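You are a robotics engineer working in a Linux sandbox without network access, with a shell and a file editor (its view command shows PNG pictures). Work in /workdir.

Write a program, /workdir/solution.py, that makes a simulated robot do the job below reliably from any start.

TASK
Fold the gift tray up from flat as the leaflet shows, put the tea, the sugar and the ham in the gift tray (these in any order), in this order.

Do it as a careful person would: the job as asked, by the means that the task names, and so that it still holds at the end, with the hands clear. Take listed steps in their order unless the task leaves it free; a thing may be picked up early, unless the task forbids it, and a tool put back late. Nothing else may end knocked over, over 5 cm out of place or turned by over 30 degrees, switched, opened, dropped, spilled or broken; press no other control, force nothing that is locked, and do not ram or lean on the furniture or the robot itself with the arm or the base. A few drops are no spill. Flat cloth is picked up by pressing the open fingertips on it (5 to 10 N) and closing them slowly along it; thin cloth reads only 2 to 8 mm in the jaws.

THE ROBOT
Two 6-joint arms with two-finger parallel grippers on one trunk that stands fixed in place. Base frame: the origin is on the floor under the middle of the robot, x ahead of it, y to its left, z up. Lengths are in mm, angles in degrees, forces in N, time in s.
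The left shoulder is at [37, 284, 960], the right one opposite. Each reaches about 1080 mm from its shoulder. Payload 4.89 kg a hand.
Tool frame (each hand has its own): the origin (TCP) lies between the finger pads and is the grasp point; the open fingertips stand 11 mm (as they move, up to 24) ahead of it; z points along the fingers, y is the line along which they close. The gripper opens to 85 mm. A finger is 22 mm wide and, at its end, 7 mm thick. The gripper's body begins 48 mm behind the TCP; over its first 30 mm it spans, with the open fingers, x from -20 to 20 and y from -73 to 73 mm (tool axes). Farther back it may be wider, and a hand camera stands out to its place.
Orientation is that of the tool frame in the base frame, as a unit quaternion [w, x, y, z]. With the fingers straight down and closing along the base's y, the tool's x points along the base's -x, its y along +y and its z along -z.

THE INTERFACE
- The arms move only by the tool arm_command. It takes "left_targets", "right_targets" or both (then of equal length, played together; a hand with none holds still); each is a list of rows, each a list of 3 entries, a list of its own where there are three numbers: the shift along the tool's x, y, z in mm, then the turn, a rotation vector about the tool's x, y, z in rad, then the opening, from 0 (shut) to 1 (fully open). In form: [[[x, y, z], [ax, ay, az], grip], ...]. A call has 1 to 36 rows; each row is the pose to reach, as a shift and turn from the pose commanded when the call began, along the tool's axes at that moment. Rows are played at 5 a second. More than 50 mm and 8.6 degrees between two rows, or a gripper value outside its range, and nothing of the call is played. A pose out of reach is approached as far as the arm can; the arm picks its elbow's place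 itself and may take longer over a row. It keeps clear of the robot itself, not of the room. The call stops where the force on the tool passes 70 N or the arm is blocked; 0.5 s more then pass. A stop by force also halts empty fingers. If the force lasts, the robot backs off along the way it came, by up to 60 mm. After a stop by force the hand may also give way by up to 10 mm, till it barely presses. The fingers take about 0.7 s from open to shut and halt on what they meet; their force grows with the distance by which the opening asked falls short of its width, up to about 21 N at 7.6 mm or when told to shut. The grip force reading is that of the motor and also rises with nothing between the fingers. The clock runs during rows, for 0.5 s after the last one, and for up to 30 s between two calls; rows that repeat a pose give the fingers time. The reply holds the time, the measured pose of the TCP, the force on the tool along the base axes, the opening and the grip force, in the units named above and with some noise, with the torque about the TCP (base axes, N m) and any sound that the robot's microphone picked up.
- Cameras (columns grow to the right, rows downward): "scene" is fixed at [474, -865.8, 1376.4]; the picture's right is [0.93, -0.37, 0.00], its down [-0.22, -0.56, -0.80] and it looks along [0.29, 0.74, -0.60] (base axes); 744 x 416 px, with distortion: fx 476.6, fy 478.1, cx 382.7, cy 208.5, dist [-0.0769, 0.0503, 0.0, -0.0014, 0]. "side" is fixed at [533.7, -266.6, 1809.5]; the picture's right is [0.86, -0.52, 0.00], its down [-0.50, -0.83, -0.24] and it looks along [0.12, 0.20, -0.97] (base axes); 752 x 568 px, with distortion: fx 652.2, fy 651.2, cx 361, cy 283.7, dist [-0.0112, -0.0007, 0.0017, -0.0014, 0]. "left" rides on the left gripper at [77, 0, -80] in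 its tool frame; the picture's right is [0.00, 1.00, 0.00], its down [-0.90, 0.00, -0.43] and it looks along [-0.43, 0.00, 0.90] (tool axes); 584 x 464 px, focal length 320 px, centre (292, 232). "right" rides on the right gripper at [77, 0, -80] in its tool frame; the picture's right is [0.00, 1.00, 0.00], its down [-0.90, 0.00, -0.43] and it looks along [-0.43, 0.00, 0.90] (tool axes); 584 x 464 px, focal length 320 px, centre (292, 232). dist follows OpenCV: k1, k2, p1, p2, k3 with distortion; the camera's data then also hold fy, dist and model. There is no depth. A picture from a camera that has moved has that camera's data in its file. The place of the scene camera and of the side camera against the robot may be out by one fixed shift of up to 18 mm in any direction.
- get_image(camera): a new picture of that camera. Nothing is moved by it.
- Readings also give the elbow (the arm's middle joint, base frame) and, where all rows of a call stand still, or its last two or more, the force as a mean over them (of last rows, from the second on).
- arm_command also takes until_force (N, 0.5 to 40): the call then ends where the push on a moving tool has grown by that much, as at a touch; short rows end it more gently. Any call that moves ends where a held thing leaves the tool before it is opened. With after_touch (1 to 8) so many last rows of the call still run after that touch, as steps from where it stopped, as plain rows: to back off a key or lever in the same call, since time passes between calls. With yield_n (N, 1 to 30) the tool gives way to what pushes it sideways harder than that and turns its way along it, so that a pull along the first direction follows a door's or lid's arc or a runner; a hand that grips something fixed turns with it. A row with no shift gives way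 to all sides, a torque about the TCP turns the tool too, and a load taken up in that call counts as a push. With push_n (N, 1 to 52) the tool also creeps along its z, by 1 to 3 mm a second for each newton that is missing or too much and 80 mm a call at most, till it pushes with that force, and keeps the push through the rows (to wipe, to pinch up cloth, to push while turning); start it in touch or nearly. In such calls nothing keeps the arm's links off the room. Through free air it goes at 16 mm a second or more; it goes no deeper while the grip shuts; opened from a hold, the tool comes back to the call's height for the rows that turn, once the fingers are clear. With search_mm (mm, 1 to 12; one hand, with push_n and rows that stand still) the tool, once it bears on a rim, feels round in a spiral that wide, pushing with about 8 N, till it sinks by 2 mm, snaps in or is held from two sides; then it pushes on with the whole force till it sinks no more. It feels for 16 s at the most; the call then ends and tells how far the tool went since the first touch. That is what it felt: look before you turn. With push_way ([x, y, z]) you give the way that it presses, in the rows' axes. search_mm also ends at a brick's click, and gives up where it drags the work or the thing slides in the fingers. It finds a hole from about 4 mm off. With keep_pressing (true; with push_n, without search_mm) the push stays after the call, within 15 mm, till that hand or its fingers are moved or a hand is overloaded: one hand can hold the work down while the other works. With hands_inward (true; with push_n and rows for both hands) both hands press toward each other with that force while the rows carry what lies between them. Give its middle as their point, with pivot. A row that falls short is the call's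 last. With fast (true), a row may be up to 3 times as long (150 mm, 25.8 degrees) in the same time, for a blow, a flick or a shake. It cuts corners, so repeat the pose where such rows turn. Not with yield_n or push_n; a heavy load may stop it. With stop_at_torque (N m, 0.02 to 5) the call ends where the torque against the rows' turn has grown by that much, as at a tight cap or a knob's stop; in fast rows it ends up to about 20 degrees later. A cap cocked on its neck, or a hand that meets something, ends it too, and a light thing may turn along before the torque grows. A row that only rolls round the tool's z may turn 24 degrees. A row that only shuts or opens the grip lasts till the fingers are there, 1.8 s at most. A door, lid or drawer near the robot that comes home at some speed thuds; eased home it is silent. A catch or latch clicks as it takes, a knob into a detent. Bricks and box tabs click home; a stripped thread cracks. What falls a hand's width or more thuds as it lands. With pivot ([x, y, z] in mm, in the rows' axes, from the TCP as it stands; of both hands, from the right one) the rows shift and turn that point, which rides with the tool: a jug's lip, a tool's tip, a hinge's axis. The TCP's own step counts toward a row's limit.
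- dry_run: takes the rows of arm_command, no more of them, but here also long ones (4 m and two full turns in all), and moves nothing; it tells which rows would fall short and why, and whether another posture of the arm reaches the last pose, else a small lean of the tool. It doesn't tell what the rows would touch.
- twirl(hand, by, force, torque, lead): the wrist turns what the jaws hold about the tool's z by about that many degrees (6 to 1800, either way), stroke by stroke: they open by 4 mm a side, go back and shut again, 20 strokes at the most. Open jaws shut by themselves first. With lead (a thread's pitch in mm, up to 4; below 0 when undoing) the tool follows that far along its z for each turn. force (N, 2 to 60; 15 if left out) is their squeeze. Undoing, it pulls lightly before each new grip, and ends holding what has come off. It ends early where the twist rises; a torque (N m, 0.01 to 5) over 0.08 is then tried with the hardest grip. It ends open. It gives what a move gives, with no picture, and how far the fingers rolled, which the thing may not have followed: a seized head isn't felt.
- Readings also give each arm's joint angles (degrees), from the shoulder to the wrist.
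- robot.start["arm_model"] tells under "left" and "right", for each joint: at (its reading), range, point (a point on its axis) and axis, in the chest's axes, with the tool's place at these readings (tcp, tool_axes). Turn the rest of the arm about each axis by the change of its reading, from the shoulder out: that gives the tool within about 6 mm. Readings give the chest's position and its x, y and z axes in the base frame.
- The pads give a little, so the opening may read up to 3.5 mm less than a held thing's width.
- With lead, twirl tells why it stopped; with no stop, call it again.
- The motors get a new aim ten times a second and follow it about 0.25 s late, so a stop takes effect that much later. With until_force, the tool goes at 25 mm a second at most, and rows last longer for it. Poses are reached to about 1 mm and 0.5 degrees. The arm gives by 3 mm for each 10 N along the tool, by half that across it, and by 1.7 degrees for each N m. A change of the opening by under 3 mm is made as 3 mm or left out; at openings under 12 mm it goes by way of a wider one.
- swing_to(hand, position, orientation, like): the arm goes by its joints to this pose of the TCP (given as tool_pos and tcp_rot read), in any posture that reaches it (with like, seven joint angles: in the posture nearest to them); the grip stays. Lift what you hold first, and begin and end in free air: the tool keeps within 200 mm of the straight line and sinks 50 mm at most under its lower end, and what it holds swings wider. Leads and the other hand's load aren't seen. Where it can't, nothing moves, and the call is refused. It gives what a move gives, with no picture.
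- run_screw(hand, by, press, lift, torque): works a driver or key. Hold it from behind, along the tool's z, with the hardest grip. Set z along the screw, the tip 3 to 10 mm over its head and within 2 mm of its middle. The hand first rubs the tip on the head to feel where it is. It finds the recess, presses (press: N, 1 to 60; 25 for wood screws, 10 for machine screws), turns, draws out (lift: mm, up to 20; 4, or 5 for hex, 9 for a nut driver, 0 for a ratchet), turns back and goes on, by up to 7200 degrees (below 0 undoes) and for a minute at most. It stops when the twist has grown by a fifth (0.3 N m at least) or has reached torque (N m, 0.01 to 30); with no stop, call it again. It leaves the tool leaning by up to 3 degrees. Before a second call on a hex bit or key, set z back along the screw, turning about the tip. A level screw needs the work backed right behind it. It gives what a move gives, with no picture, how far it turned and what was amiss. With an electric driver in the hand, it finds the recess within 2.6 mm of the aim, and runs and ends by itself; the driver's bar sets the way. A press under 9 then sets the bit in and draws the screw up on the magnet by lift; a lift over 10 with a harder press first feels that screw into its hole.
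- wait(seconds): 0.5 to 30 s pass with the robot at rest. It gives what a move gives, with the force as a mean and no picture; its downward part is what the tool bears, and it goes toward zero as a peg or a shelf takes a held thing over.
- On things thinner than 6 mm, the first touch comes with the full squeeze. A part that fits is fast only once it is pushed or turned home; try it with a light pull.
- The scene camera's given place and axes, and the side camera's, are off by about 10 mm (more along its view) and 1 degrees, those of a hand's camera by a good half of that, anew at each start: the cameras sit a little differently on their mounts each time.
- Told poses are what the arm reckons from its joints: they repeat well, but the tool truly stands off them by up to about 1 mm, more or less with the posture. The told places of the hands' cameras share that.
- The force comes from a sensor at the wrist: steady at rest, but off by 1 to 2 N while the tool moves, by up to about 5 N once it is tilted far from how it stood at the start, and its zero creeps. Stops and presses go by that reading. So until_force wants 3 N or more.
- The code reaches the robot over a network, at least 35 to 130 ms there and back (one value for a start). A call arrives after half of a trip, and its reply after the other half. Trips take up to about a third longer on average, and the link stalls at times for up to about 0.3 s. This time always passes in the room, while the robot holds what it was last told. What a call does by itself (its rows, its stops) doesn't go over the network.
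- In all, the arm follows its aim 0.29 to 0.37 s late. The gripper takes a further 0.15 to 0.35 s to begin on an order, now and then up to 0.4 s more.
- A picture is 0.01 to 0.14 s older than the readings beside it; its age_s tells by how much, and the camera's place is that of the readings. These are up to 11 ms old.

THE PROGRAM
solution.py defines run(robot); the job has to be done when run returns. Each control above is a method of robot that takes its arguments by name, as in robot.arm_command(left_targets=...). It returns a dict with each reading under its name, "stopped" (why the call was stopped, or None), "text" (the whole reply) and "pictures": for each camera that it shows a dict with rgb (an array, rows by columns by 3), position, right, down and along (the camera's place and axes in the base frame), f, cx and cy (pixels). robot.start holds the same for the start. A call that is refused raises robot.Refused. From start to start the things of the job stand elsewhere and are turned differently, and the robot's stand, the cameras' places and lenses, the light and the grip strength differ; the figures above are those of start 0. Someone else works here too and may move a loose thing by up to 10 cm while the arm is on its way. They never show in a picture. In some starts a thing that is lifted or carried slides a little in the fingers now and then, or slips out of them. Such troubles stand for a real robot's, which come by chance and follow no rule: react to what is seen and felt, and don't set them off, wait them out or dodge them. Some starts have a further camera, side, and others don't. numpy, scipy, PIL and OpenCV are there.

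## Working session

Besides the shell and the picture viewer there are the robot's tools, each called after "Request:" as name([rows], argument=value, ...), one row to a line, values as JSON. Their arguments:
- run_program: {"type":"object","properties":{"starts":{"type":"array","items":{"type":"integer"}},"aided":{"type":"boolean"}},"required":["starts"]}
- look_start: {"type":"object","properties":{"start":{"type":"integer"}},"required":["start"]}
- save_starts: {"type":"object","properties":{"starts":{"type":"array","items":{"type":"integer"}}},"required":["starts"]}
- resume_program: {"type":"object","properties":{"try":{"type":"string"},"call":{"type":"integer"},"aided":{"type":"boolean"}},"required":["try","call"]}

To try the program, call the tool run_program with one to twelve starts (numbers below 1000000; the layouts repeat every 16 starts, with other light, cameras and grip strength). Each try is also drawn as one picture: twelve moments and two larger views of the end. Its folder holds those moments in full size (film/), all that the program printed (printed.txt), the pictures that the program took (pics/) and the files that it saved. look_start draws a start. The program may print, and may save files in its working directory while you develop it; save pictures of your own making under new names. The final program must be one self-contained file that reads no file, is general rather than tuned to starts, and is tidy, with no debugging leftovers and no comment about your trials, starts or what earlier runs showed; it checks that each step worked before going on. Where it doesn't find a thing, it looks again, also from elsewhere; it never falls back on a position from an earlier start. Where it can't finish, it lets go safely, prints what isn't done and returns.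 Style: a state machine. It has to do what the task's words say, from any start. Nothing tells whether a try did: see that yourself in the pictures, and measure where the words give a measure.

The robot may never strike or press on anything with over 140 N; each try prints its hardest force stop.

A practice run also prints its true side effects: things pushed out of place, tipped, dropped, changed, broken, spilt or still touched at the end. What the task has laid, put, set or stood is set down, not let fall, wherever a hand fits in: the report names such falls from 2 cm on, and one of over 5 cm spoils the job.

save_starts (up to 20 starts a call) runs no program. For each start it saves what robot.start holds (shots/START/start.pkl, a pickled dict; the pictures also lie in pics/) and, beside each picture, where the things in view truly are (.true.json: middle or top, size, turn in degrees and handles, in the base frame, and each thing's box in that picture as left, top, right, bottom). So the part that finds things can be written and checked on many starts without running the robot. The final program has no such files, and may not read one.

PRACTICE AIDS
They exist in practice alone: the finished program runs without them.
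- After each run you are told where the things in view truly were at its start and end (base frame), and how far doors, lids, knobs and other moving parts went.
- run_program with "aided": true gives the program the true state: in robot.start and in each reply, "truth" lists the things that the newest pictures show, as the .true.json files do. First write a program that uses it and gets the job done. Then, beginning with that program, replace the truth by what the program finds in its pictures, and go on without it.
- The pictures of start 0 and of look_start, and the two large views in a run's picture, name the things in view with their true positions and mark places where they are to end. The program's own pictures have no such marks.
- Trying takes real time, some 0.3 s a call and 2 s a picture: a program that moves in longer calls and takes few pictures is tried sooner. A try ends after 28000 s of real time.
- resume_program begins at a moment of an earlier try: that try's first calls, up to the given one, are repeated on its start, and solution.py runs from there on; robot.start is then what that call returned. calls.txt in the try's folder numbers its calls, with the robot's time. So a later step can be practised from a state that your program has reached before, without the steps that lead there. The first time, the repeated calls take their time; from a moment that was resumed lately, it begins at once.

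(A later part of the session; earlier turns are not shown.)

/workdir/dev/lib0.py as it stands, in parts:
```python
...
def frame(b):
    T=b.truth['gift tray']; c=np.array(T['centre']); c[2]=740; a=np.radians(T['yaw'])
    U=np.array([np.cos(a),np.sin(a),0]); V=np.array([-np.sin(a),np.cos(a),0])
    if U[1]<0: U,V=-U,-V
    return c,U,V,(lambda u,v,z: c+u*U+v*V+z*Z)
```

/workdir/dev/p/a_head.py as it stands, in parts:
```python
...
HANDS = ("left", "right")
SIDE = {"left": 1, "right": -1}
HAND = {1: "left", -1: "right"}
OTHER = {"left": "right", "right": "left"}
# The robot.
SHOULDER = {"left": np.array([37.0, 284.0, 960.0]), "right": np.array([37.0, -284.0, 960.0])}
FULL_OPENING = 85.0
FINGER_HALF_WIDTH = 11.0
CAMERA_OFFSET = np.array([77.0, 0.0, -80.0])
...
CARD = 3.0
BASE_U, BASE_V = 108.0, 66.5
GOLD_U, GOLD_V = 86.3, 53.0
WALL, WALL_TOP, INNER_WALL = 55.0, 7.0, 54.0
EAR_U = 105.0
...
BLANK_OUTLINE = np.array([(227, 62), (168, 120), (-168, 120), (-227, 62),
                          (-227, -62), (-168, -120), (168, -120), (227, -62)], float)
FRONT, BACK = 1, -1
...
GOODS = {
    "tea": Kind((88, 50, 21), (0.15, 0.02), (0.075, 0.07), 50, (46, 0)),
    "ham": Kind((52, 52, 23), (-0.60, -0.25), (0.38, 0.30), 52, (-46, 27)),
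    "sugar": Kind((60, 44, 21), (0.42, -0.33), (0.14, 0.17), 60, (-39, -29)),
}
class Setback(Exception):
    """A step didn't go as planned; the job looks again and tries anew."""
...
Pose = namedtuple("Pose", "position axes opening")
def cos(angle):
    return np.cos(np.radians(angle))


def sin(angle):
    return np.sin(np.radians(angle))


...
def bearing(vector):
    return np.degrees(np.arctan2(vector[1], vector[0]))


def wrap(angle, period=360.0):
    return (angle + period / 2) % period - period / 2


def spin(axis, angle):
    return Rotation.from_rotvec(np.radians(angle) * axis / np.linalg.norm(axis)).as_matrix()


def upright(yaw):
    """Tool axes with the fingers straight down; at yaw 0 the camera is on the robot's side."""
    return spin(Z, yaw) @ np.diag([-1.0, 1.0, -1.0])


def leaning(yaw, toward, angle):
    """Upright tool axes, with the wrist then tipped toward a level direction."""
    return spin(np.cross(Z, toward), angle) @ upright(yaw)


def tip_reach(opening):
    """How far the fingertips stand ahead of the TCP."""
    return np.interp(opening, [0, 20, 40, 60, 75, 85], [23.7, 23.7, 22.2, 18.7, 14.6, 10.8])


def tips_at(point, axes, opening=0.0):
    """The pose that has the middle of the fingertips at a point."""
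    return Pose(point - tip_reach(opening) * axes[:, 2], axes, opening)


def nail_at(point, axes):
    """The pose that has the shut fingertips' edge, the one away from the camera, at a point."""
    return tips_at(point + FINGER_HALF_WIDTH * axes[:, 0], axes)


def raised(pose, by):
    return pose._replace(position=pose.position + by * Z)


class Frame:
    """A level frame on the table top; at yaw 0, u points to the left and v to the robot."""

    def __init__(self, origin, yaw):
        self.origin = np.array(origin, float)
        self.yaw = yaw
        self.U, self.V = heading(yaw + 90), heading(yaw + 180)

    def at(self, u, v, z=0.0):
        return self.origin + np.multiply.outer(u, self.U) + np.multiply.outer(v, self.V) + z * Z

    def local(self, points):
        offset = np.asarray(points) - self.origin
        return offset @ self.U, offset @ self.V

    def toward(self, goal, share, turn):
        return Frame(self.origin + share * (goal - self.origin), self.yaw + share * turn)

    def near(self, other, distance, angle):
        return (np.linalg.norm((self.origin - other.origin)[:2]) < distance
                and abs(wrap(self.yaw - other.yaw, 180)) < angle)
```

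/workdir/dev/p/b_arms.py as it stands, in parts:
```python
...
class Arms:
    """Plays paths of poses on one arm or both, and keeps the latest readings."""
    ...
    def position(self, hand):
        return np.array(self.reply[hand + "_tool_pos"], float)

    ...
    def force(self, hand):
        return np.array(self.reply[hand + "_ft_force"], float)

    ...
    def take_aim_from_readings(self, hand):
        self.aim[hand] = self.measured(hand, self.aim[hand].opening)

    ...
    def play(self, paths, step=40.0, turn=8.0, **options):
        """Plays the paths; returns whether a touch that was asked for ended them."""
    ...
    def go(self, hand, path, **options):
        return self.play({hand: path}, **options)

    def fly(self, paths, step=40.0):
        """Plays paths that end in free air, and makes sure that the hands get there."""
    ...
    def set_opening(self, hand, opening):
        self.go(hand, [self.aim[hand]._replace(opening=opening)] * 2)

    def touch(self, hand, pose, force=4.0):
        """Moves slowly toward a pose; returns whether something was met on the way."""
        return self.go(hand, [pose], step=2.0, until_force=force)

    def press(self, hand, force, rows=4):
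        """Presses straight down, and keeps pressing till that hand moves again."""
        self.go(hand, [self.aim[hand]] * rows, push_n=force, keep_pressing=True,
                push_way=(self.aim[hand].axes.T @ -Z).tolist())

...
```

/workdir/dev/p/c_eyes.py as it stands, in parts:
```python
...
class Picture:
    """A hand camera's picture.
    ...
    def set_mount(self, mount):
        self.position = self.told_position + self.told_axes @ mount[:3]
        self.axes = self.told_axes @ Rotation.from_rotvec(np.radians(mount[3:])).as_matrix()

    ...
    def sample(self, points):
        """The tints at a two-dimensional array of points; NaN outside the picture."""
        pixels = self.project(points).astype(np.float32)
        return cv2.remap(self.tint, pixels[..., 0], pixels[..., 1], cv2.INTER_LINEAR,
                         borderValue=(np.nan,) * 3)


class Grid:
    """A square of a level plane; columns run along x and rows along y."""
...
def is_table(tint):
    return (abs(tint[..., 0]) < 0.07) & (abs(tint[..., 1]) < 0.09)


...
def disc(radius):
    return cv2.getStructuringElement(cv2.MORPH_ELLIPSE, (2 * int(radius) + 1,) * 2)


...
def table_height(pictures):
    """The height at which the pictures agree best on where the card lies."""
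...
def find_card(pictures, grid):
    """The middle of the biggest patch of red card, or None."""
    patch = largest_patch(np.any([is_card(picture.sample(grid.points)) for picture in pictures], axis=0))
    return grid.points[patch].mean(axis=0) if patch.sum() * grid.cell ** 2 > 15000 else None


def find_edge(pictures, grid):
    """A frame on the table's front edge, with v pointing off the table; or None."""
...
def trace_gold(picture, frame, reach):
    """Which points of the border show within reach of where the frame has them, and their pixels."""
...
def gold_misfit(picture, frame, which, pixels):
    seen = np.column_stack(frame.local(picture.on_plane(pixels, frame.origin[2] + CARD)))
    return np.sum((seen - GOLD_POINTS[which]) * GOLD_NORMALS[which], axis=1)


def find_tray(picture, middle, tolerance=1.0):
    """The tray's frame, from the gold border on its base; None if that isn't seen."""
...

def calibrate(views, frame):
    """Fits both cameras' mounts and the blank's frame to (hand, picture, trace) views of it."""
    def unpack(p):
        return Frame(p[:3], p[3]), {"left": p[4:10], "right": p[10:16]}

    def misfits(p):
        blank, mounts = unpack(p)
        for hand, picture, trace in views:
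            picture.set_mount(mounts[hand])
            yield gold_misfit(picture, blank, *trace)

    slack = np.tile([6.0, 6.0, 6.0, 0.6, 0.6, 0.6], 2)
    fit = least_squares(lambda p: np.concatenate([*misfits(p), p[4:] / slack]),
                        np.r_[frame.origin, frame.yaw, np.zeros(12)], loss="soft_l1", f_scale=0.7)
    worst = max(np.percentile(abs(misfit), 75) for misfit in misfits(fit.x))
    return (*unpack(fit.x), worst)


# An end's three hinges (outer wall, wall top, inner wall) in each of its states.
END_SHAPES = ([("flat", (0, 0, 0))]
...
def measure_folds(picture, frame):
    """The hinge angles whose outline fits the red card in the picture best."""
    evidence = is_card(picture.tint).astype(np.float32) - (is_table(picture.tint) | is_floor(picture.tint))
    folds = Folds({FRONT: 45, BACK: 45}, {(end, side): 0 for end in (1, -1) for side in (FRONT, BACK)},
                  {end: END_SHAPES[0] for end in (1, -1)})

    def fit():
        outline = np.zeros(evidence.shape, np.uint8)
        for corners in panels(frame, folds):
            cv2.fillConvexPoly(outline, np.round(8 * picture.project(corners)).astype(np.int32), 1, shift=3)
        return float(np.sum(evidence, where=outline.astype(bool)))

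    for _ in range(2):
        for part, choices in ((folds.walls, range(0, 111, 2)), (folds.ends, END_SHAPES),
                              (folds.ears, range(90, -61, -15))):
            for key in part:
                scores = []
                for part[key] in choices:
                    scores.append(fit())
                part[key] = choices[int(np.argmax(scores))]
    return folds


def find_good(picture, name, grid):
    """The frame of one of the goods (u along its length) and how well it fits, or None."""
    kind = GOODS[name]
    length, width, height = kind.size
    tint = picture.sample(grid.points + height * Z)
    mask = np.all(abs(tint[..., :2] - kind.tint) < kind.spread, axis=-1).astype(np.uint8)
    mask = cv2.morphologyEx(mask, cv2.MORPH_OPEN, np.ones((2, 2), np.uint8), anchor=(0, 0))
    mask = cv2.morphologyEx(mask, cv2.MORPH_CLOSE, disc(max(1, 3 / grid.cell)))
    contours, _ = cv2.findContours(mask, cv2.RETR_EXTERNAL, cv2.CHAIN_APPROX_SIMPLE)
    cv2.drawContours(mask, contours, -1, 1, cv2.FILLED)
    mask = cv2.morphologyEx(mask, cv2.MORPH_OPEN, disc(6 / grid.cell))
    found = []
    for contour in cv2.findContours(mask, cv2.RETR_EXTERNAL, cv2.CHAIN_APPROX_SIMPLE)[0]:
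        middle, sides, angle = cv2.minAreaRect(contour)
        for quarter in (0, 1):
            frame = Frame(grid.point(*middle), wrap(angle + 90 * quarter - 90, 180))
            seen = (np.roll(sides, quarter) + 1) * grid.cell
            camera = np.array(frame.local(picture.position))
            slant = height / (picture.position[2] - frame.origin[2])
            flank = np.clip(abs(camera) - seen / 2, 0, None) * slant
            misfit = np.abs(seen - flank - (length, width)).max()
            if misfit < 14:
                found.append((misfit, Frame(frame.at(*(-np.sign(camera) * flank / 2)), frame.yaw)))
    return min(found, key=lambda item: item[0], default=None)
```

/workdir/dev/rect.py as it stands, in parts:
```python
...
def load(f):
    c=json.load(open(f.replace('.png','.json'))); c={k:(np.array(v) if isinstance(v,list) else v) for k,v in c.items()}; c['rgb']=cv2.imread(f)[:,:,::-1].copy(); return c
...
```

```bash
cd /workdir/dev/p && python3 - <<'EOF'
s=open('c_eyes.py').read()
i=s.index('def calibrate('); j=s.index("# An end's three hinges")
s=s[:i]+'''def fit_mount(views, frame):
    """The camera's mount from its pictures of the blank at rest; None if they disagree."""
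    def misfits(p):
        for picture, trace in views:
            picture.set_mount(p[:6])
            yield gold_misfit(picture, Frame([p[6], p[7], frame.origin[2]], p[8]), *trace)

    slack = np.array([6.0, 6.0, 6.0, 0.6, 0.6, 0.6])
    fit = least_squares(lambda p: np.concatenate([*misfits(p), p[:6] / slack]),
                        np.r_[np.zeros(6), frame.origin[:2], frame.yaw], loss="soft_l1", f_scale=0.7)
    worst = max(np.percentile(abs(misfit), 75) for misfit in misfits(fit.x))
    return fit.x[:6] if worst < 1.0 and np.all(abs(fit.x[:6]) < 4 * slack) else None


'''+s[j:]
open('c_eyes.py','w').write(s)
EOF
cat > /tmp/t1.py <<'EOF'
exec(''.join(open('/workdir/dev/p/'+f).read() for f in ('a_head.py','b_arms.py','c_eyes.py')))
import pickle,time
np.set_printoptions(precision=2,suppress=True,linewidth=200)
D=pickle.load(open('/workdir/runs/024_start12/g.pkl','rb'))
c=np.array([560,31,740.]); M={}
for h in HANDS:
    views=[]
    for tag,hh,p,tr in D:
        if tag=='cal' and hh==h:
            t=time.time(); P=Picture(p,np.zeros(6)); f=find_tray(P,c,3.0)
            tr=trace_gold(P,f,4); print(h,f.origin,round(f.yaw,2),len(tr[0]),round(time.time()-t,2)); views.append((P,tr))
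    m=fit_mount(views,f); M[h]=m; print(m)
    for P,tr in views:
        f=find_tray(P,c); mis=gold_misfit(P,f,*trace_gold(P,f,4)); print('  ',f.origin,round(f.yaw,2),mis.mean().round(2),mis.std().round(2))
t=time.time(); print(measure_folds(views[1][0],f),time.time()-t)
grid=Grid([750,0,740],700,2)
for tag,h,p,tr in D:
    if tag=='survey':
        P=Picture(p,M[h]); t=time.time()
        print(h,[(n,None if r is None else (round(r[0],1),r[1].origin,round(r[1].yaw))) for n in GOODS for r in [find_good(P,n,grid)]],time.time()-t)
        e=find_edge([P],grid); print('  edge',e and (e.origin,e.yaw))
EOF
python3 /tmp/t1.py
```

```text
left [563.38  34.14 740.  ] 40.92 94 0.14
left [559.55  31.75 740.  ] 40.84 104 0.12
left [560.7   26.78 740.  ] 40.83 103 0.13
left [559.31  31.2  740.  ] 40.9 91 0.12
[-0.14  4.03 -0.92 -0.04 -0.3  -0.03]
   [563.52  29.81 740.  ] 40.76 -0.05 0.17
   [563.5  29.8 740. ] 40.78 -0.15 0.14
   [563.47  29.84 740.  ] 40.8 -0.01 0.19
   [563.53  29.74 740.  ] 40.81 0.02 0.21
right [560.08  37.99 740.  ] 40.33 81 0.11
right [556.16  31.67 740.  ] 40.5 104 0.12
right [558.46  24.85 740.  ] 40.31 101 0.11
right [554.14  33.78 740.  ] 41.37 75 0.12
[-1.82  5.32 -6.86 -0.45 -0.1   0.15]
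   [561.95  29.74 740.  ] 40.34 -0.06 0.13
   [562.25  29.51 740.  ] 40.37 -0.13 0.14
   [562.09  29.49 740.  ] 40.39 0.08 0.18
   [562.2   29.57 740.  ] 40.39 0.12 0.23
Folds(walls={1: 0, -1: 0}, ears={(1, 1): 90, (1, -1): 0, (-1, 1): 0, (-1, -1): 0}, ends={1: ('flat', (0, 0, 0)), -1: ('flat', (0, 0, 0))}) 0.18046951293945312
left [('tea', (np.float64(3.9), array([654.43, 262.88, 740.  ]), -12)), ('ham', None), ('sugar', None)] 0.12997221946716309
  edge (array([409.14,   0.  , 740.  ]), np.float64(-0.018105248966409464))
right [('tea', None), ('ham', (np.float64(1.9), array([ 542.05, -454.1 ,  740.  ]), -63)), ('sugar', (np.float64(1.9), array([ 636.25, -471.05,  740.  ]), 41))] 0.1038510799407959
  edge (array([408.83,   0.  , 740.  ]), np.float64(-0.30460388067375893))
left [('tea', (np.float64(5.3), array([653.11, 263.69, 740.  ]), -12)), ('ham', None), ('sugar', None)] 0.10239410400390625
  edge None
right [('tea', None), ('ham', None), ('sugar', (np.float64(0.3), array([ 635.99, -469.17,  740.  ]), 41))] 0.12414002418518066
  edge None
```

```bash
cd /workdir/dev/p && python3 - <<'EOF'
s=open('a_head.py').read()
s=s.replace('''SHOULDER = {"left": np.array([37.0, 284.0, 960.0]), "right": np.array([37.0, -284.0, 960.0])}
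''','''ARM_BASE = {"left": np.array([60.0, 420.0, 960.0]), "right": np.array([60.0, -420.0, 960.0])}
WRIST_BEHIND_TCP, WRIST_ASIDE, WRIST_LINK, EASY_SPAN = 242.0, 134.0, 100.0, 795.0
''')
s=s.replace('''def raised(pose, by):
    return pose._replace(position=pose.position + by * Z)
''','''def raised(pose, by):
    return pose._replace(position=pose.position + by * Z)


def swung(pose, pivot, rotation):
    return Pose(pivot + rotation @ (pose.position - pivot), rotation @ pose.axes, pose.opening)


def yaw_of(pose):
    return bearing(-pose.axes[:, 0])


def span(hand, pose):
    """How far the arm's two long links have to stretch for a pose."""
    wrist = pose.position - WRIST_BEHIND_TCP * pose.axes[:, 2] - ARM_BASE[hand]
    return np.hypot(np.sqrt(max(wrist[:2] @ wrist[:2] - WRIST_ASIDE ** 2, 0)) - WRIST_LINK, wrist[2])


def within_reach(hand, pose, pivot, axis=None):
    """The pose, tipped about the pivot toward the arm's base as far as the reach asks."""
    best_axis = np.cross(Z, ARM_BASE[hand] - pivot)
    axis = best_axis if axis is None else np.copysign(1, axis @ best_axis) * axis
    choices = [swung(pose, pivot, spin(axis, angle)) for angle in range(0, 31, 3)]
    return next((choice for choice in choices if span(hand, choice) < EASY_SPAN), choices[-1])
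''')
open('a_head.py','w').write(s)
s=open('c_eyes.py').read()
s=s.replace("    mask = cv2.morphologyEx(mask, cv2.MORPH_OPEN, np.ones((2, 2), np.uint8), anchor=(0, 0))\n","    mask = cv2.medianBlur(mask, 3)\n")
s=s.replace("range(90, -61, -15)","range(-60, 91, 15)")
open('c_eyes.py','w').write(s)
s=open('b_arms.py').read()
s=s.replace('''        """Moves slowly toward a pose; returns whether something was met on the way."""
        return self.go(hand, [pose], step=2.0, until_force=force)
''','''        """Comes down to a pose, ever more slowly; returns whether something was met."""
        room = self.aim[hand].position[2] - pose.position[2]
        return self.go(hand, [raised(pose, by) for by in range(16, -1, -2) if by < room], step=5.0,
                       until_force=force)
''')
open('b_arms.py','w').write(s)
EOF
cat > d_job.py <<'EOF'
# -------------------------------------------------------------------------------- the job

TRAVEL_HEIGHT = 135.0      # of the fingertips over the table
OVERHANG_INSET = 85.0      # of the tray's middle from the edge, while a flap overhangs
TURNING_INSET = 110.0
PACKING_INSET = 135.0
END_YAW = 35.0             # turns an end flap out over the edge
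CREASE_ANGLE = 152.0       # card springs back to about three fifths of its fold
MAX_VISITS = {"inspect": 80, "pack": 12, "carry": 14, "clear": 10}
USUAL_MAX_VISITS = 6


def clearance(tray, point):
    """How far a point lies outside the flat blank's outline."""
    u, v = tray.local(point)
    return -cv2.pointPolygonTest(BLANK_OUTLINE.astype(np.float32), (float(u), float(v)), True)


def radius(name):
    length, width, _ = GOODS[name].size
    return length / 2 if length == width else np.hypot(length, width) / 2


def distance(a, b):
    return np.linalg.norm((a - b)[:2])


class Job:
    """The state machine: each state is a method that returns the name of the next one."""

    def __init__(self, robot):
        self.robot = robot
        self.arms = Arms(robot)
        self.mount = {}
        self.height = None
        self.edge = None
        self.bench_u = None
        self.survey_pictures = []
        self.tray = None
        self.folds = None
        self.move = None
        self.end = None
        self.locked = set()
        self.goods = {}
        self.packed = set()
        self.holding = None
        self.visits = Counter()

    def run(self):
        state = "survey"
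        while state != "done":
            self.visits[state] += 1
            if self.visits[state] > MAX_VISITS.get(state, USUAL_MAX_VISITS):
                print(f"Giving up at the step '{state}'.")
                break
            try:
                state = getattr(self, state)()
            except (Setback, self.robot.Refused) as trouble:
                print(f"Setback at the step '{state}': {trouble}")
                self.let_go()
                state = "survey" if self.tray is None else "calibrate" if len(self.mount) < 2 else "inspect"
        self.let_go()
        self.report(state == "done")

    def report(self, finished):
        if finished:
            print("The gift tray is folded, and the tea, the sugar and the ham are in it.")
            return
        if len(self.locked) < 2:
            print("Not done: the gift tray isn't fully folded.")
        for name in GOODS:
            if name not in self.packed:
                print(f"Not done: the {name} isn't in the gift tray.")

    # ---- getting about

    def lift_clear(self, *hands):
        rise = {hand: self.height + TRAVEL_HEIGHT - self.arms.tips(hand)[2] for hand in hands}
        paths = {hand: [raised(self.arms.aim[hand], by)] for hand, by in rise.items() if by > 5}
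        if paths:
            self.arms.fly(paths, step=25.0)

    def travel(self, **goals):
        """Takes hands up, across and down to poses in free air."""
        self.lift_clear(*goals)
        paths = {}
        for hand, goal in goals.items():
            now = self.arms.aim[hand]
            tips = goal.position + tip_reach(goal.opening) * goal.axes[:, 2]
            over = raised(goal, max(0.0, self.height + TRAVEL_HEIGHT - tips[2]))
            paths[hand] = [over, goal] if over.position[2] > goal.position[2] else [goal]
            if abs(yaw_of(now) - yaw_of(goal)) > 120:
                halfway = Pose((now.position + over.position) / 2, upright(0), goal.opening)
                paths[hand].insert(0, halfway)
        self.arms.fly(paths)

    def withdraw(self, *hands):
        """Takes hands out of the way, each to its own side."""
        goals = {}
        for hand in hands:
            y = SIDE[hand] * max(SIDE[hand] * self.tray.origin[1] + 340, 260)
            goal = tips_at(np.array([max(self.edge.origin[0], 500), y, self.height + 190]), upright(0))
            if distance(self.arms.position(hand), goal.position) > 60 or self.arms.tips(hand)[2] < self.height + 120:
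                goals[hand] = goal
        if goals:
            self.travel(**goals)

    def let_go(self):
        """Sets down or releases whatever is held, and takes both hands clear."""
        try:
            for hand in HANDS:
                self.arms.take_aim_from_readings(hand)
                aim = self.arms.aim[hand]
                if self.holding == hand:
                    self.arms.touch(hand, raised(aim, self.height - self.arms.tips(hand)[2] + 2))
                if self.arms.width(hand) > 1.5:
                    self.arms.set_opening(hand, min(self.arms.width(hand) + 12, FULL_OPENING))
            self.holding = None
            if self.tray is not None:
                self.lift_clear(*HANDS)
                self.withdraw(*HANDS)
        except (Setback, self.robot.Refused) as trouble:
            print(f"The hands couldn't get fully clear: {trouble}")

    def nearer_hand(self, point):
        return min(HANDS, key=lambda hand: distance(point, ARM_BASE[hand]))

    # ---- looking

    def picture(self, hand):
        data = self.robot.get_image(camera=hand)["pictures"][hand]
        return Picture(data, self.mount.get(hand, np.zeros(6)))

    def look_at(self, hand, point, height, yaw):
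        """A picture from that height, with the point in the half that the fingers leave free."""
        axes = upright(yaw)
        camera = point + height * (Z + 0.18 * axes[:, 0])
        self.travel(**{hand: within_reach(hand, Pose(camera - axes @ CAMERA_OFFSET, axes, 0.0), point)})
        return self.picture(hand)

    def see_tray(self, hand, picture):
        return find_tray(picture, self.tray.origin, 1.0 if hand in self.mount else 3.0)

    def look_at_tray(self):
        """Finds the tray from straight above, following it if it has been moved."""
        for attempt in range(5):
            hand = self.nearer_hand(self.tray.origin)
            self.withdraw(OTHER[hand])
            picture = self.look_at(hand, self.tray.origin, 330, self.tray.yaw)
            expected, found = self.tray, self.see_tray(hand, picture)
            if found is None:
                self.scan(wide=attempt > 0)
                middle = find_card(self.survey_pictures, self.table_grid(4.0))
                found = expected if middle is None else Frame(middle, 0.0)
            elif found.near(expected, 30, 20):
                self.tray = Frame(found.origin, found.yaw)
                return picture
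            self.tray = found
        raise Setback("the tray isn't to be seen")

    def table_grid(self, cell):
        return Grid([750.0, 0.0, self.height], 750, cell)

    def scan(self, wide=False):
        """Pictures of the whole table from high up."""
        if self.height is not None:
            self.lift_clear(*HANDS)
        spots = [(500, 230), (690, 250)] + [(600, 480), (480, 150)] * wide
        self.survey_pictures = []
        for x, y in spots:
            self.arms.fly({hand: [Pose(np.array([x, SIDE[hand] * y, 1130.0]), upright(0), 0.0)]
                           for hand in HANDS})
            self.survey_pictures += [self.picture(hand) for hand in HANDS]

    def note_goods(self, pictures, grid, names=tuple(GOODS)):
        """Updates the places of those goods that show on the table; returns their names."""
        seen = set()
        for name in names:
            found = [item for picture in pictures for item in find_goods(picture, name, grid)
                     if self.edge.local(item[1].origin)[1] < 0]
            if found:
                self.goods[name] = min(found, key=lambda item: item[0])[1]
                seen.add(name)
        return seen

    # ---- states: getting ready

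    def survey(self):
        """Finds the table, its front edge, the blank and the goods."""
        self.scan(wide=self.visits["survey"] > 1)
        self.height = table_height(self.survey_pictures)
        if self.height is None:
            raise Setback("no blank is to be seen")
        middle = find_card(self.survey_pictures, self.table_grid(4.0))
        self.edge = find_edge(self.survey_pictures, self.table_grid(3.0))
        if middle is None or self.edge is None:
            raise Setback("the blank or the table's edge isn't to be seen")
        self.tray = Frame(middle, 0.0)
        return "calibrate"

    def calibrate(self):
        """Feels the table's height, and measures the hand cameras' mounts on the blank."""
        self.look_at_tray()
        first = self.nearer_hand(self.tray.origin)
        if not self.mount:
            self.feel_height(first)
        for hand in (first, OTHER[first]):
            if hand in self.mount:
                continue
            self.withdraw(OTHER[hand])
            views = []
            for height, yaw in ((330, 0), (240, -70), (210, 0), (240, 70)):
                picture = self.look_at(hand, self.tray.origin, height, yaw)
                frame = self.see_tray(hand, picture)
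                if frame is not None:
                    views.append((picture, trace_gold(picture, frame, 4)))
            mount = fit_mount(views, self.tray) if len(views) >= 3 else None
            if mount is None:
                raise Setback("the views of the blank disagree")
            self.mount[hand] = mount
        self.scan()
        self.edge = find_edge(self.survey_pictures, self.table_grid(3.0)) or self.edge
        if len(self.note_goods(self.survey_pictures, self.table_grid(2.0))) < len(GOODS):
            self.scan(wide=True)
            self.note_goods(self.survey_pictures, self.table_grid(2.0))
        return "inspect"

    def feel_height(self, hand):
        spot = self.tray.origin
        pose = within_reach(hand, tips_at(spot, upright(0)), spot)
        self.travel(**{hand: raised(pose, 40)})
        if not self.arms.touch(hand, raised(pose, -6)) and not self.arms.touch(hand, raised(pose, -22)):
            raise Setback("the table isn't felt where it was seen")
        self.height = self.arms.tips(hand)[2] - CARD
        for frame in (self.tray, self.edge):
            frame.origin[2] = self.height

    def bench(self, inset, yaw=0.0):
        """The place at the table's edge where the tray is worked on."""
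        return Frame(self.edge.at(self.bench_u, -inset), self.edge.yaw + yaw)

    def sweep(self):
        """The frames that the blank still has to pass through."""
        frames = [self.bench(inset, yaw) for inset in (OVERHANG_INSET, TURNING_INSET) for yaw in range(0, 180, 10)]
        goal = frames[-1].origin
        return frames + [self.tray.toward(goal, share, 0.0) for share in np.linspace(0, 1, 12)]

    def in_the_way(self):
        frames = self.sweep()
        return [name for name, good in self.goods.items()
                if min(clearance(frame, good.origin) for frame in frames)
                < min(radius(name) + 12, clearance(self.tray, good.origin) - 2)]

    def choose_bench(self):
        """Picks the place along the edge from which the fewest goods have to be moved."""
        costs = {}
        for self.bench_u in range(-60, 61, 10):
            costs[self.bench_u] = 100 * len(self.in_the_way()) + abs(self.bench_u)
        self.bench_u = min(costs, key=costs.get)

    def inspect(self):
        """Measures the tray's place and folds, and chooses what to do next."""
        picture = self.look_at_tray()
        self.folds = walls, ears, ends = measure_folds(picture, self.tray)
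        self.locked = {end for end in self.locked if ends[end][0] == "rolled"}
        if len(self.locked) == 2:
            return self.next_packing_step(picture)
        self.note_goods([picture], Grid(self.tray.origin, 330, 1.5))
        if self.bench_u is None:
            self.choose_bench()

        ears_out = [key for key, angle in ears.items() if angle < 40]
        uncreased = [side for side in (FRONT, BACK)
                     if walls[side] < (78 if len(ears_out) == 4 else 45)]
        if uncreased:
            if self.in_the_way():
                return "clear"
            bench = self.bench(OVERHANG_INSET)
            if max(walls.values()) < 45:
                return "long_wall" if self.lies_at(bench) else "slide"
            if uncreased[0] == BACK:
                return self.by_way_of(bench, "long_wall", half_turn=True)
            return self.by_way_of(bench, "long_wall")
        if ears_out:
            self.end = ears_out[0][0]
            return self.by_way_of(self.bench(OVERHANG_INSET), "ears")
        for self.end in (1, -1):
            if ends[self.end][0] == "flat":
                return self.by_way_of(self.bench(OVERHANG_INSET, self.end * END_YAW), "outer_wall")
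        self.end = next(end for end in (1, -1) if end not in self.locked)
        if ends[self.end][0] == "rolled":
            return "seat"
        return self.by_way_of(self.bench(PACKING_INSET), "roll")

    def lies_at(self, goal):
        u, v = goal.local(self.tray.origin)
        return abs(u) < 25 and abs(v) < 9 and abs(wrap(self.tray.yaw - goal.yaw, 180)) < 5

    def by_way_of(self, goal, state, half_turn=False):
        """That state if the tray lies at the goal, else the state that carries it there."""
        if self.lies_at(goal) and not half_turn:
            return state
        turn = wrap(goal.yaw - self.tray.yaw, 180)
        self.move = goal, turn - half_turn * np.copysign(180, turn)
        return "carry"

    def clear(self):
        """Sets one of the goods aside, out of the blank's way."""
        name = self.in_the_way()[0]
        hand = self.locate(name)
        if name in self.in_the_way():
            spot = self.free_spot(name, hand)
            grip = self.pick_up(name, hand)
            goal = within_reach(hand, grip._replace(position=grip.position + spot - self.goods[name].origin),
                                spot, grip.axes[:, 1])
            self.bring(name, hand, [raised(goal, 35)])
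            self.set_down(name, hand, goal)
            self.goods[name] = Frame(spot, self.goods[name].yaw)
        return "inspect"

    def free_spot(self, name, hand):
        """The nearest bare piece of table that the blank won't sweep."""
        grid = self.table_grid(5.0)
        here = self.goods[name].origin
        bare = np.any([is_table(picture.sample(grid.points)) for picture in self.survey_pictures], axis=0)
        bare |= np.linalg.norm(grid.points - here, axis=-1) < radius(name) + 25
        bare = cv2.morphologyEx(bare.astype(np.uint8), cv2.MORPH_CLOSE, disc(2))
        spots = grid.points[::3, ::3][cv2.erode(bare, disc((radius(name) + 35) / grid.cell))[::3, ::3] > 0]
        frames = self.sweep()
        others = [good.origin for other, good in self.goods.items() if other != name]
        for spot in sorted(spots, key=lambda spot: distance(spot, here)):
            if (420 < distance(spot, ARM_BASE[hand]) < 860
                    and all(distance(spot, other) > 120 for other in others)
                    and all(clearance(frame, spot) > radius(name) + 35 for frame in frames)):
                return spot
        raise Setback(f"there is no free place for the {name}")

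    def slide(self):
        """Slides and turns the flat blank to the table's edge, under both hands' fingertips."""
        tray, goal = self.tray, self.bench(OVERHANG_INSET)
        turn = wrap(goal.yaw - tray.yaw, 180)
        line = Frame(tray.origin, goal.yaw - turn / 2)
        poses = {}
        for hand in HANDS:
            spot = line.at(105 * SIDE[hand], 0, CARD)
            poses[hand] = tips_at(spot, leaning(line.yaw, SIDE[hand] * line.U + line.V / 2, 12))
        self.withdraw(*HANDS)
        self.travel(**{hand: raised(pose, 35) for hand, pose in poses.items()})
        for hand, pose in poses.items():
            self.touch_card(hand, pose)
        self.arms.play({hand: [self.arms.aim[hand]] * 3 for hand in HANDS}, push_n=12, keep_pressing=True)
        turning = self.bench(TURNING_INSET).origin if abs(turn) > 15 else goal.origin
        stages = [(turning, angle) for angle in np.linspace(0, turn, 2 + int(abs(turn) / 5))] + [(goal.origin, turn)]
        paths = {}
        for hand in HANDS:
            turned = [(place, swung(self.arms.aim[hand], tray.origin, spin(Z, angle))) for place, angle in stages]
            paths[hand] = [pose._replace(position=pose.position + place - tray.origin) for place, pose in turned]
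        self.arms.play(paths, step=12.0, turn=5.0, push_n=12, keep_pressing=True)
        self.tray = goal
        self.lift_clear(*HANDS)
        return "inspect"

    def touch_card(self, hand, pose):
        """Comes down on flat card, and checks that it is met at the right height."""
        if not self.arms.touch(hand, raised(pose, -6)) or abs(self.arms.position(hand)[2] - pose.position[2]) > 6:
            raise Setback("the card isn't felt where it was seen")

    def carry(self):
        """Takes the tray by a standing long wall, and slides it to the chosen place and yaw."""
        tray, (goal, turn) = self.tray, self.move
        walls = self.folds.walls
        side = min((side for side in (BACK, FRONT) if walls[side] > 45), key=walls.get)
        yaw = min((tray.yaw - 90, tray.yaw + 90), key=lambda yaw: max(abs(yaw), abs(yaw + turn)))
        hand = self.nearer_hand(tray.origin)
        grip = tips_at(tray.at(0, side * (BASE_V + 1), 27), upright(yaw))
        self.withdraw(OTHER[hand])
        self.travel(**{hand: raised(grip, 45)._replace(opening=45.0)})
        if self.arms.go(hand, [grip._replace(opening=45.0)], step=5.0, until_force=4):
            raise Setback("the fingers met the wall's edge")
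        self.arms.set_opening(hand, 0.0)
        if not 1.0 < self.arms.width(hand) < 6.0:
            raise Setback("the wall isn't between the fingers")
        path = []
        for share in np.linspace(0, 1, 3 + int(abs(turn) / 6))[1:]:
            pose = swung(grip, tray.origin, spin(Z, share * turn))
            path.append(pose._replace(position=pose.position + share * (goal.origin - tray.origin) + 0.5 * Z))
        self.tray = goal
        self.arms.go(hand, path, step=15.0)
        self.arms.set_opening(hand, 40.0)
        return "inspect"

    # ---- states: folding

    def hold_base(self, worker):
        """Has the other hand press the base down, and the worker look where the tray then lies."""
        holder, tray = OTHER[worker], self.tray
        self.withdraw(worker)
        pose = tips_at(tray.at(45 * SIDE[holder], -8, CARD), leaning(tray.yaw, SIDE[holder] * tray.U, 15))
        self.travel(**{holder: raised(pose, 75)})
        self.touch_card(holder, pose)
        self.arms.press(holder, 25)
        found = self.see_tray(worker, self.look_at(worker, tray.at(85 * SIDE[worker], 0), 280, tray.yaw))
        if found is None or not found.near(tray, 8, 4):
            raise Setback("the tray has moved")
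        self.tray = found
        return found

    def get_under(self, hand, outside, under):
        """Brings the fingertips down beside an overhanging flap, and in below it."""
        self.travel(**{hand: raised(outside, 50)})
        if self.arms.go(hand, [outside], step=5.0, until_force=8):
            raise Setback("something is in the way at the table's edge")
        self.arms.go(hand, [under], step=15.0)

    def long_wall(self):
        """Lifts the overhanging long wall, and creases it far enough to stay upright."""
        hand = "left"
        tray = self.hold_base(hand)

        def nail(v, z, lean=45):
            return nail_at(tray.at(60 * SIDE[hand], v, z), leaning(tray.yaw, tray.V, lean))

        def behind_wall(angle):
            lean, reach = np.interp(angle, [96, 135], [45, 18]), np.interp(angle, [96, 130], [42, 47])
            return nail(BASE_V + reach * cos(angle) + CARD / 2 * sin(angle),
                        CARD / 2 + reach * sin(angle) - CARD / 2 * cos(angle), lean)

        def felt_angle():
            point = self.arms.tips(hand) - FINGER_HALF_WIDTH * self.arms.axes(hand)[:, 0]
            return bearing([tray.local(point)[1] - BASE_V, point[2] - self.height - CARD / 2]) - 2

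        self.get_under(hand, nail(150, -20), nail(108, -20))
        self.arms.go(hand, [behind_wall(angle) for angle in range(0, 151, 10)], step=7.0)
        for angle in range(156, 181, 3):
            self.arms.go(hand, [behind_wall(angle)] * 2)
            if felt_angle() > CREASE_ANGLE - 2 or np.linalg.norm(self.arms.force(hand)) > 30:
                break
        self.arms.wait(8)
        self.arms.go(hand, [behind_wall(angle) for angle in range(150, 74, -15)] + [nail(110, 70, 30)], step=15.0)
        return "inspect"

    def ears(self):
        """Folds the ears of one end in, well past square, so that they stay about square."""
        end, hand = self.end, HAND[self.end]
        tray = self.hold_base(hand)
        axes = leaning(tray.yaw, end * tray.U, 5)

        def behind_ear(side, angle, gap=14.0, height=22.0):
            return tips_at(tray.at(end * (EAR_U + 38 * cos(angle) + gap * sin(angle)),
                                   side * (BASE_V + 2 - 38 * sin(angle) + gap * cos(angle)), height), axes)

        for side in (FRONT, BACK):
            if self.folds.ears[end, side] < 40:
                self.travel(**{hand: behind_ear(side, -40, gap=28.0)})
                self.arms.go(hand, [behind_ear(side, angle) for angle in [*range(-30, 126, 14), 126, 126, 126]],
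                             step=8.0)
                self.arms.go(hand, [behind_ear(side, angle) for angle in (100, 75, 50)], step=15.0)
        return "inspect"

    def outer_wall(self):
        """Lifts the overhanging end flap till its outer wall stands against the ears."""
        end, hand = self.end, HAND[self.end]
        tray = self.hold_base(hand)
        axes = leaning(tray.yaw - 90 * end, end * tray.U, 40)

        def nail(u, z):
            return nail_at(tray.at(end * u, 25, z), axes)

        def behind_flap(angle):
            return nail(BASE_U + 100 * cos(angle) + CARD / 2 * sin(angle),
                        CARD / 2 + 100 * sin(angle) - CARD / 2 * cos(angle))

        self.get_under(hand, nail(255, -20), nail(208, -20))
        self.arms.go(hand, [behind_flap(angle) for angle in [*range(0, 101, 10), *[100] * 6]], step=9.0)
        self.arms.go(hand, [behind_flap(angle) for angle in range(90, 29, -15)] + [nail(250, 60)], step=15.0)
        return "inspect"

    def roll(self):
        """Rolls an end flap over the ears and pinches it shut, till its tabs catch."""
        end, hand = self.end, HAND[self.end]
        tray = self.hold_base(hand)

        def astride(u, z, opening=70.0):
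            """The inner finger's pad is at u, the other finger farther out."""
            return tips_at(tray.at(end * (u + opening / 2), 0, z), upright(tray.yaw), opening)

        self.arms.clicks = 0
        self.travel(**{hand: astride(235, 55)})
        self.arms.go(hand, [astride(120 + 117 * cos(angle), 117 * sin(angle) - 15) for angle in range(40, 91, 10)],
                     step=10.0)
        self.arms.go(hand, [astride(105 + 40 * cos(angle) + 2 * sin(angle), 58 + 40 * sin(angle) - 2 * cos(angle))
                            for angle in range(100, 176, 15)], step=6.0)
        # The fingers rise a little as they shut, which lets the tabs ride over the base.
        closing = [(65, 55, 65), (66, 47, 55), (70, 40, 48), (75, 33, 40), (82, 26, 31), (86, 18, 26),
                   (91, 17, 20), (95, 19, 16), (98, 21, 12), (104.5, 22, 0), (104.5, 16, 0)]
        self.arms.go(hand, [astride(*point) for point in closing for _ in range(3)], step=4.0)
        self.arms.set_opening(hand, 25.0)
        self.arms.fly({hand: [astride(92, 80, 25.0)]}, step=20.0)
        self.press_tabs(hand, [0], 22)
        return "inspect"

    def seat(self):
        """Presses a rolled end down once more, over each of its tabs."""
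        hand = HAND[self.end]
        self.hold_base(hand)
        self.press_tabs(hand, [30, -30], 30)
        return "inspect"

    def press_tabs(self, hand, places, force):
        """Presses on the double wall; it is locked if its tabs click or it sinks to its full depth."""
        for v in places:
            seated = tips_at(self.tray.at(self.end * 102, v, WALL + CARD / 2), upright(self.tray.yaw))
            self.arms.fly({hand: [raised(seated, 22)]})
            if not self.arms.touch(hand, raised(seated, -3)) or self.arms.position(hand)[2] > seated.position[2] + 7:
                raise Setback("the end wall hasn't stayed rolled")
            self.arms.press(hand, force, rows=6)
            sunk = self.arms.position(hand)[2] < seated.position[2] + 1.2
            self.arms.fly({hand: [raised(seated, 22)]})
        if sunk or self.arms.clicks >= 2:
            self.locked.add(self.end)

    # ---- states: packing

    def next_packing_step(self, picture):
        seen = self.note_goods([picture], Grid(self.tray.origin, 200, 1.0))
        self.packed = {name for name in seen if self.in_tray(self.goods[name].origin)}
        return "done" if len(self.packed) == len(GOODS) else "pack"

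    def in_tray(self, point):
        u, v = self.tray.local(point)
        return abs(u) < GOLD_U - 8 and abs(v) < GOLD_V - 8

    def pack(self):
        """Puts the next of the goods in its place in the tray."""
        name = next(name for name in GOODS if name not in self.packed)
        hand = self.locate(name)
        if self.in_tray(self.goods[name].origin):
            return "inspect"
        grip = self.pick_up(name, hand)
        good = self.goods[name]
        u, v = GOODS[name].place

        def at_place(v):
            pose = swung(grip, good.origin, spin(Z, self.tray.yaw - bearing(grip.axes[:, 1]) + 90))
            return pose._replace(position=pose.position + self.tray.at(u, v, CARD) - good.origin)

        over = raised(at_place(0), 70)
        share = max(0.0, 1 - 190 / distance(grip.position, over.position))
        near = raised(grip._replace(position=grip.position + share * (at_place(0).position - grip.position)), 35)
        self.bring(name, hand, [near, raised(near, 35), over])
        found = self.see_tray(hand, self.picture(hand))
        self.tray = found or self.tray
        self.bring(name, hand, [raised(at_place(v), 70)])
        self.set_down(name, hand, at_place(v))
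        self.goods[name] = Frame(self.tray.at(u, v), 0.0)
        return "inspect"

    def locate(self, name):
        """Finds one of the goods from close by; returns the hand that is over it."""
        for attempt in range(5):
            if name in self.goods:
                expected = self.goods[name]
                hand = self.nearer_hand(expected.origin)
                self.withdraw(OTHER[hand])
                picture = self.look_at(hand, expected.origin, 250, 0.0)
                if self.note_goods([picture], Grid(expected.origin, 220, 1.0), [name]):
                    if distance(self.goods[name].origin, expected.origin) < 30:
                        return hand
                    continue
            self.scan(wide=attempt > 0)
            self.note_goods(self.survey_pictures, self.table_grid(2.0), [name])
        raise Setback(f"the {name} isn't to be seen")

    def grip_pose(self, name, hand):
        good, kind = self.goods[name], GOODS[name]
        length, width, _ = kind.size
        if length == width:
            others = [other.origin for other in self.goods.values() if other is not good]

            def crowding(yaw):
                fingers = [Frame(good.origin, yaw).at(side * 45, 0) for side in (1, -1)]
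                room = min([distance(finger, other) for finger in fingers for other in others] + [85])
                return abs(yaw) / 20 - room

            yaw = min(range(-75, 91, 15), key=crowding)
        else:
            yaw = wrap(good.yaw + 90 * (kind.span == width), 180)
        pose = tips_at(good.origin + 6 * Z, upright(yaw), kind.span)
        return within_reach(hand, pose, good.origin + 6 * Z, pose.axes[:, 1])

    def pick_up(self, name, hand):
        """Grips one of the goods and lifts it a little; returns the pose in which it was taken."""
        width = GOODS[name].span
        opening = min(width + 24, FULL_OPENING)
        for _ in range(3):
            expected = self.goods[name]
            hover = raised(self.grip_pose(name, hand), 40)._replace(opening=opening)
            if distance(self.arms.position(hand), hover.position) > 15 or self.arms.tips(hand)[2] > self.height + 80:
                self.travel(**{hand: hover})
            if not self.note_goods([self.picture(hand)], Grid(expected.origin, 160, 1.0), [name]):
                raise Setback(f"the {name} is no longer there")
            if self.goods[name].near(expected, 12, 12 if GOODS[name].size[0] != GOODS[name].size[1] else 180):
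                break
        else:
            raise Setback(f"the {name} doesn't lie still")
        grip = self.grip_pose(name, hand)
        self.arms.go(hand, [raised(grip, 30)._replace(opening=opening)])
        if self.arms.go(hand, [grip._replace(opening=opening)], step=4.0, until_force=4):
            raise Setback(f"the fingers met something beside the {name}")
        self.arms.set_opening(hand, width - 6)
        grip = grip._replace(opening=width - 6)
        self.holding = hand
        self.bring(name, hand, [raised(grip, 35)])
        return grip

    def bring(self, name, hand, path):
        """Moves what is held along a path, checking the hold before and after."""
        for poses in ([], path):
            if poses:
                self.arms.go(hand, poses, step=25.0, turn=6.0)
            if abs(self.arms.width(hand) - GOODS[name].span + 1) > 4:
                self.holding = None
                raise Setback(f"the {name} isn't held")

    def set_down(self, name, hand, pose):
        if not self.arms.touch(hand, raised(pose, -5), force=3.5):
            raise Setback(f"the {name} met no ground")
        if self.arms.position(hand)[2] > pose.position[2] + 12:
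            raise Setback(f"the {name} met something on the way down")
        self.arms.set_opening(hand, GOODS[name].span + 8)
        self.holding = None
        self.lift_clear(hand)


def run(robot):
    Job(robot).run()
EOF
python3 - <<'EOF'
s=open('c_eyes.py').read()
s=s.replace('''def find_good(picture, name, grid):
    """The frame of one of the goods (u along its length) and how well it fits, or None."""''','''def find_goods(picture, name, grid):
    """Every (misfit, frame) at which the picture shows that thing; u runs along its length."""''')
s=s.replace("    return min(found, key=lambda item: item[0], default=None)\n","    return found\n")
open('c_eyes.py','w').write(s)
EOF
cat > z_dbg.py <<'EOF'

# ======== development only ========
import pickle, traceback, builtins
np.set_printoptions(precision=1, suppress=True, linewidth=220)
class Spy:
    def __init__(s,r):
        s.r=r; s.start=r.start; s.Refused=r.Refused; s.n=0; s.truth={}; s.f=open('log.txt','w'); s.last=r.start; s.note(r.start); s.pics=[]
    def note(s,rep):
        for t in rep.get('truth') or []: s.truth[t['name']]=t
    def log(s,*a): builtins.print(*a,file=s.f,flush=True)
    def angles(s):
        if 'gift tray' not in s.truth: return ''
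        g=lambda n:('%.0f'%s.truth['gift tray '+n]['now']) if 'gift tray '+n in s.truth else '?'
        T=s.truth['gift tray']
        return ' '.join(['w',g('back wall'),g('front wall'),*[f"|{e[0]} e {g(e+' back ear')} {g(e+' front ear')} o {g(e+' outer wall')} {g(e+' wall top')} {g(e+' inner wall')}" for e in HANDS],'|',*['%.0f'%v for v in T['centre']],str(T['yaw']),str(T['tilt'] or '')])
    def call(s,name,**k):
        rep=getattr(s.r,name)(**k); s.n+=1; s.note(rep)
        if name!='get_image':
            s.last=rep
            hs=[h for h in HANDS if h+'_targets' in k]
            extra=[l for l in rep['text'].splitlines() if l.startswith('heard')]
            s.log(f"    {s.n} t{rep['t']:.0f}",*[f"{h[0]}{len(k[h+'_targets'])} {np.array(rep[h+'_tool_pos'])} F{np.array(rep[h+'_ft_force'])} w{rep[h+'_width']}" for h in hs],*[f'{a}={b}' for a,b in k.items() if a in('until_force','push_n')],(rep['stopped'] or '')[:90],*extra,s.angles())
        else:
            s.log(f"    {s.n} picture {k['camera']}"); s.pics.append((s.n,k['camera'],{a:b for a,b in rep['pictures'][k['camera']].items() if a!='rgb'},dict(s.truth)))
        return rep
    def arm_command(s,**k): return s.call('arm_command',**k)
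    def get_image(s,**k): return s.call('get_image',**k)
    def wait(s,**k): return s.call('wait',**k)
    def dry_run(s,**k): return s.r.dry_run(**k)
STOP_AT=None
class Halt(BaseException): pass
def spy_states(job,spy):
    for name in ('survey','calibrate','inspect','clear','slide','carry','long_wall','ears','outer_wall','roll','reroll','seat','pack'):
        if not hasattr(job,name): continue
        def w(f=getattr(job,name),name=name):
            if name==STOP_AT: raise Halt()
            spy.log(f'>> {name} (after call {spy.n})')
            pickle.dump({k:v for k,v in job.__dict__.items() if k not in('robot','arms','survey_pictures') and not callable(v)}|{'aim':job.arms.aim},open(f'state_{spy.n:03d}.pkl','wb')) if SAVE else None
            r=f()
            if name in('inspect','calibrate','survey'):
                F=job.folds
                spy.log(f'== {name}: tray',job.tray.origin,round(job.tray.yaw,1),'edge',job.edge.origin[0].round(),job.edge.yaw.round(1),'u',job.bench_u,
                        '' if F is None else f'w {list(F.walls.values())} e {list(F.ears.values())} {[(v[0],v[1][0]) for v in F.ends.values()]}',{n:(g.origin[:2].round().tolist(),round(g.yaw)) for n,g in job.goods.items()} if name=='calibrate' or len(job.locked)==2 else '',job.mount if name=='calibrate' else '','->',r,'\n      truth',spy.angles())
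            return r
        setattr(job,name,w)
SAVE=False
def run(robot):
    global print
    spy=Spy(robot)
    def print(*a): spy.log('!!',*a); builtins.print(*[str(x)[:150] for x in a])
    job=Job(spy); spy_states(job,spy)
    try: job.run()
    except Halt: pass
    except Exception: spy.log(traceback.format_exc()); raise
    finally: pickle.dump((spy.pics,job.mount,job.height),open('pics.pkl','wb'))
EOF
cat > /workdir/dev/mk.sh <<'EOF'
#!/bin/bash
cd /workdir/dev/p; cat a_head.py b_arms.py c_eyes.py d_job.py "$@" > /workdir/solution.py; python3 -m py_compile /workdir/solution.py
EOF
chmod +x ../mk.sh; ../mk.sh z_dbg.py; wc -l /workdir/solution.py
```

```text
1255 /workdir/solution.py
```

Request:
run_program(starts=[7], aided=true)

```text
start 7: the program ran to its end; ended at 725 s after 333 calls; force stops 0; side effects: none; picture: runs/025_start7/film.png
truly, at the start (base frame, mm): gift tray middle [773.0, 26.0, 741.0], turned -101.0 degrees; tea middle [889.0, 367.0, 750.0], turned 179.0 degrees; gift tray inside top [777.0, 25.0, 743.0], turned -101.0 degrees; sugar middle [723.0, -334.0, 750.0], turned 2.0 degrees; ham middle [810.0, -284.0, 751.0], turned -43.0 degrees; gift tray left front ear middle [707.0, 175.0, 741.0], turned to 0.0 degrees (shut 90.0, open 0.0); gift tray right front ear middle [656.0, -89.0, 741.0], turned to 0.0 degrees (shut 90.0, open 0.0); gift tray front wall middle [680.0, 44.0, 741.0], turned to 0.0 degrees (shut 90.0, open 0.0); gift tray left inner wall middle [810.0, 220.0, 741.0], turned to 0.0 degrees (shut 90.0, open 0.0); gift tray left wall top middle [804.0, 190.0, 741.0], turned to 0.0 degrees (shut 90.0, open 0.0); gift tray left outer wall middle [798.0, 159.0, 741.0], turned to 0.0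 degrees (shut 90.0, open 0.0); gift tray right inner wall middle [736.0, -168.0, 741.0], turned to 0.0 degrees (shut 90.0, open 0.0); gift tray right wall top middle [741.0, -138.0, 741.0], turned to 0.0 degrees (shut 90.0, open 0.0); gift tray right outer wall middle [747.0, -108.0, 741.0], turned to 0.0 degrees (shut 90.0, open 0.0); gift tray left back ear middle [889.0, 141.0, 741.0], turned to 0.0 degrees (shut 90.0, open 0.0); gift tray right back ear middle [839.0, -124.0, 741.0], turned to 0.0 degrees (shut 90.0, open 0.0)
truly, at the end (base frame, mm): gift tray middle [690.0, -1.0, 741.0], turned 90.0 degrees; tea middle [889.0, 367.0, 750.0], turned 179.0 degrees; gift tray inside top [686.0, -1.0, 743.0], turned 90.0 degrees; sugar middle [723.0, -334.0, 750.0], turned 2.0 degrees; ham middle [810.0, -284.0, 751.0], turned -43.0 degrees; gift tray left inner wall middle [689.0, -195.0, 763.0], turned to 1.0 degrees (shut 90.0, open 0.0); gift tray right inner wall middle [691.0, 151.0, 786.0], turned to 7.2 degrees (shut 90.0, open 0.0); gift tray left wall top middle [689.0, -166.0, 755.0], turned to 0.9 degrees (shut 90.0, open 0.0); gift tray right wall top middle [691.0, 161.0, 757.0], turned to 89.6 degrees (shut 90.0, open 0.0); gift tray left back ear middle [649.0, -117.0, 769.0], turned to 66.5 degrees (shut 90.0, open 0.0); gift tray right back ear middle [651.0, 114.0, 769.0], turned to 71.5 degrees (shut 90.0, open 0.0); gift tray right outer wall middle [691.0, 135.0, 747.0], turned to 12.3 degrees (shut 90.0, open 0.0); gift tray left outer wall middle [689.0, -136.0, 748.0], turned to 13.6 degrees (shut 90.0, open 0.0); gift tray right front ear middle [733.0, 117.0, 769.0], turned to 63.4 degrees (shut 90.0, open 0.0); gift tray left front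 ear middle [731.0, -118.0, 769.0], turned to 66.3 degrees (shut 90.0, open 0.0); gift tray back wall middle [622.0, 0.0, 769.0], turned to 86.5 degrees (shut 90.0, open 0.0)
truly, parts that move: gift tray left front ear turns from 90 (shut) to 0 (open) degrees: 0 at the start, -59.2 to 130.7 on the way, 66.3 at the end; gift tray right front ear turns from 90 (shut) to 0 (open) degrees: 0 at the start, -59.2 to 124.3 on the way, 63.4 at the end; gift tray front wall turns from 90 (shut) to 0 (open) degrees: 0 at the start, 0 to 154.9 on the way, 86.4 at the end; gift tray left inner wall turns from 90 (shut) to 0 (open) degrees: 0 at the start, 0 to 10.2 on the way, 1 at the end; gift tray left wall top turns from 90 (shut) to 0 (open) degrees: 0 at the start, 0 to 12.2 on the way, 0.9 at the end; gift tray left outer wall turns from 90 (shut) to 0 (open) degrees: 0 at the start, 0 to 90.9 on the way, 13.6 at the end; gift tray right inner wall turns from 90 (shut) to 0 (open) degrees: 0 at the start, -38.1 to 121.9 on the way, 7.2 at the end; gift tray right wall top turns from 90 (shut) to 0 (open) degrees: 0 at the start, 0 to 158.4 on the way, 89.6 at the end
Setback at the step 'roll': stopped in row 3 (left hand): the held thing left the tool; the commanded pose is now the measured one
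Giving up at the step 'ears'.
Not done: the gift tray isn't fully folded.
Not done: the tea isn't in the gift tray.
Not done: the ham isn't in the gift tray.
Not done: the sugar isn't in the gift tray.
```

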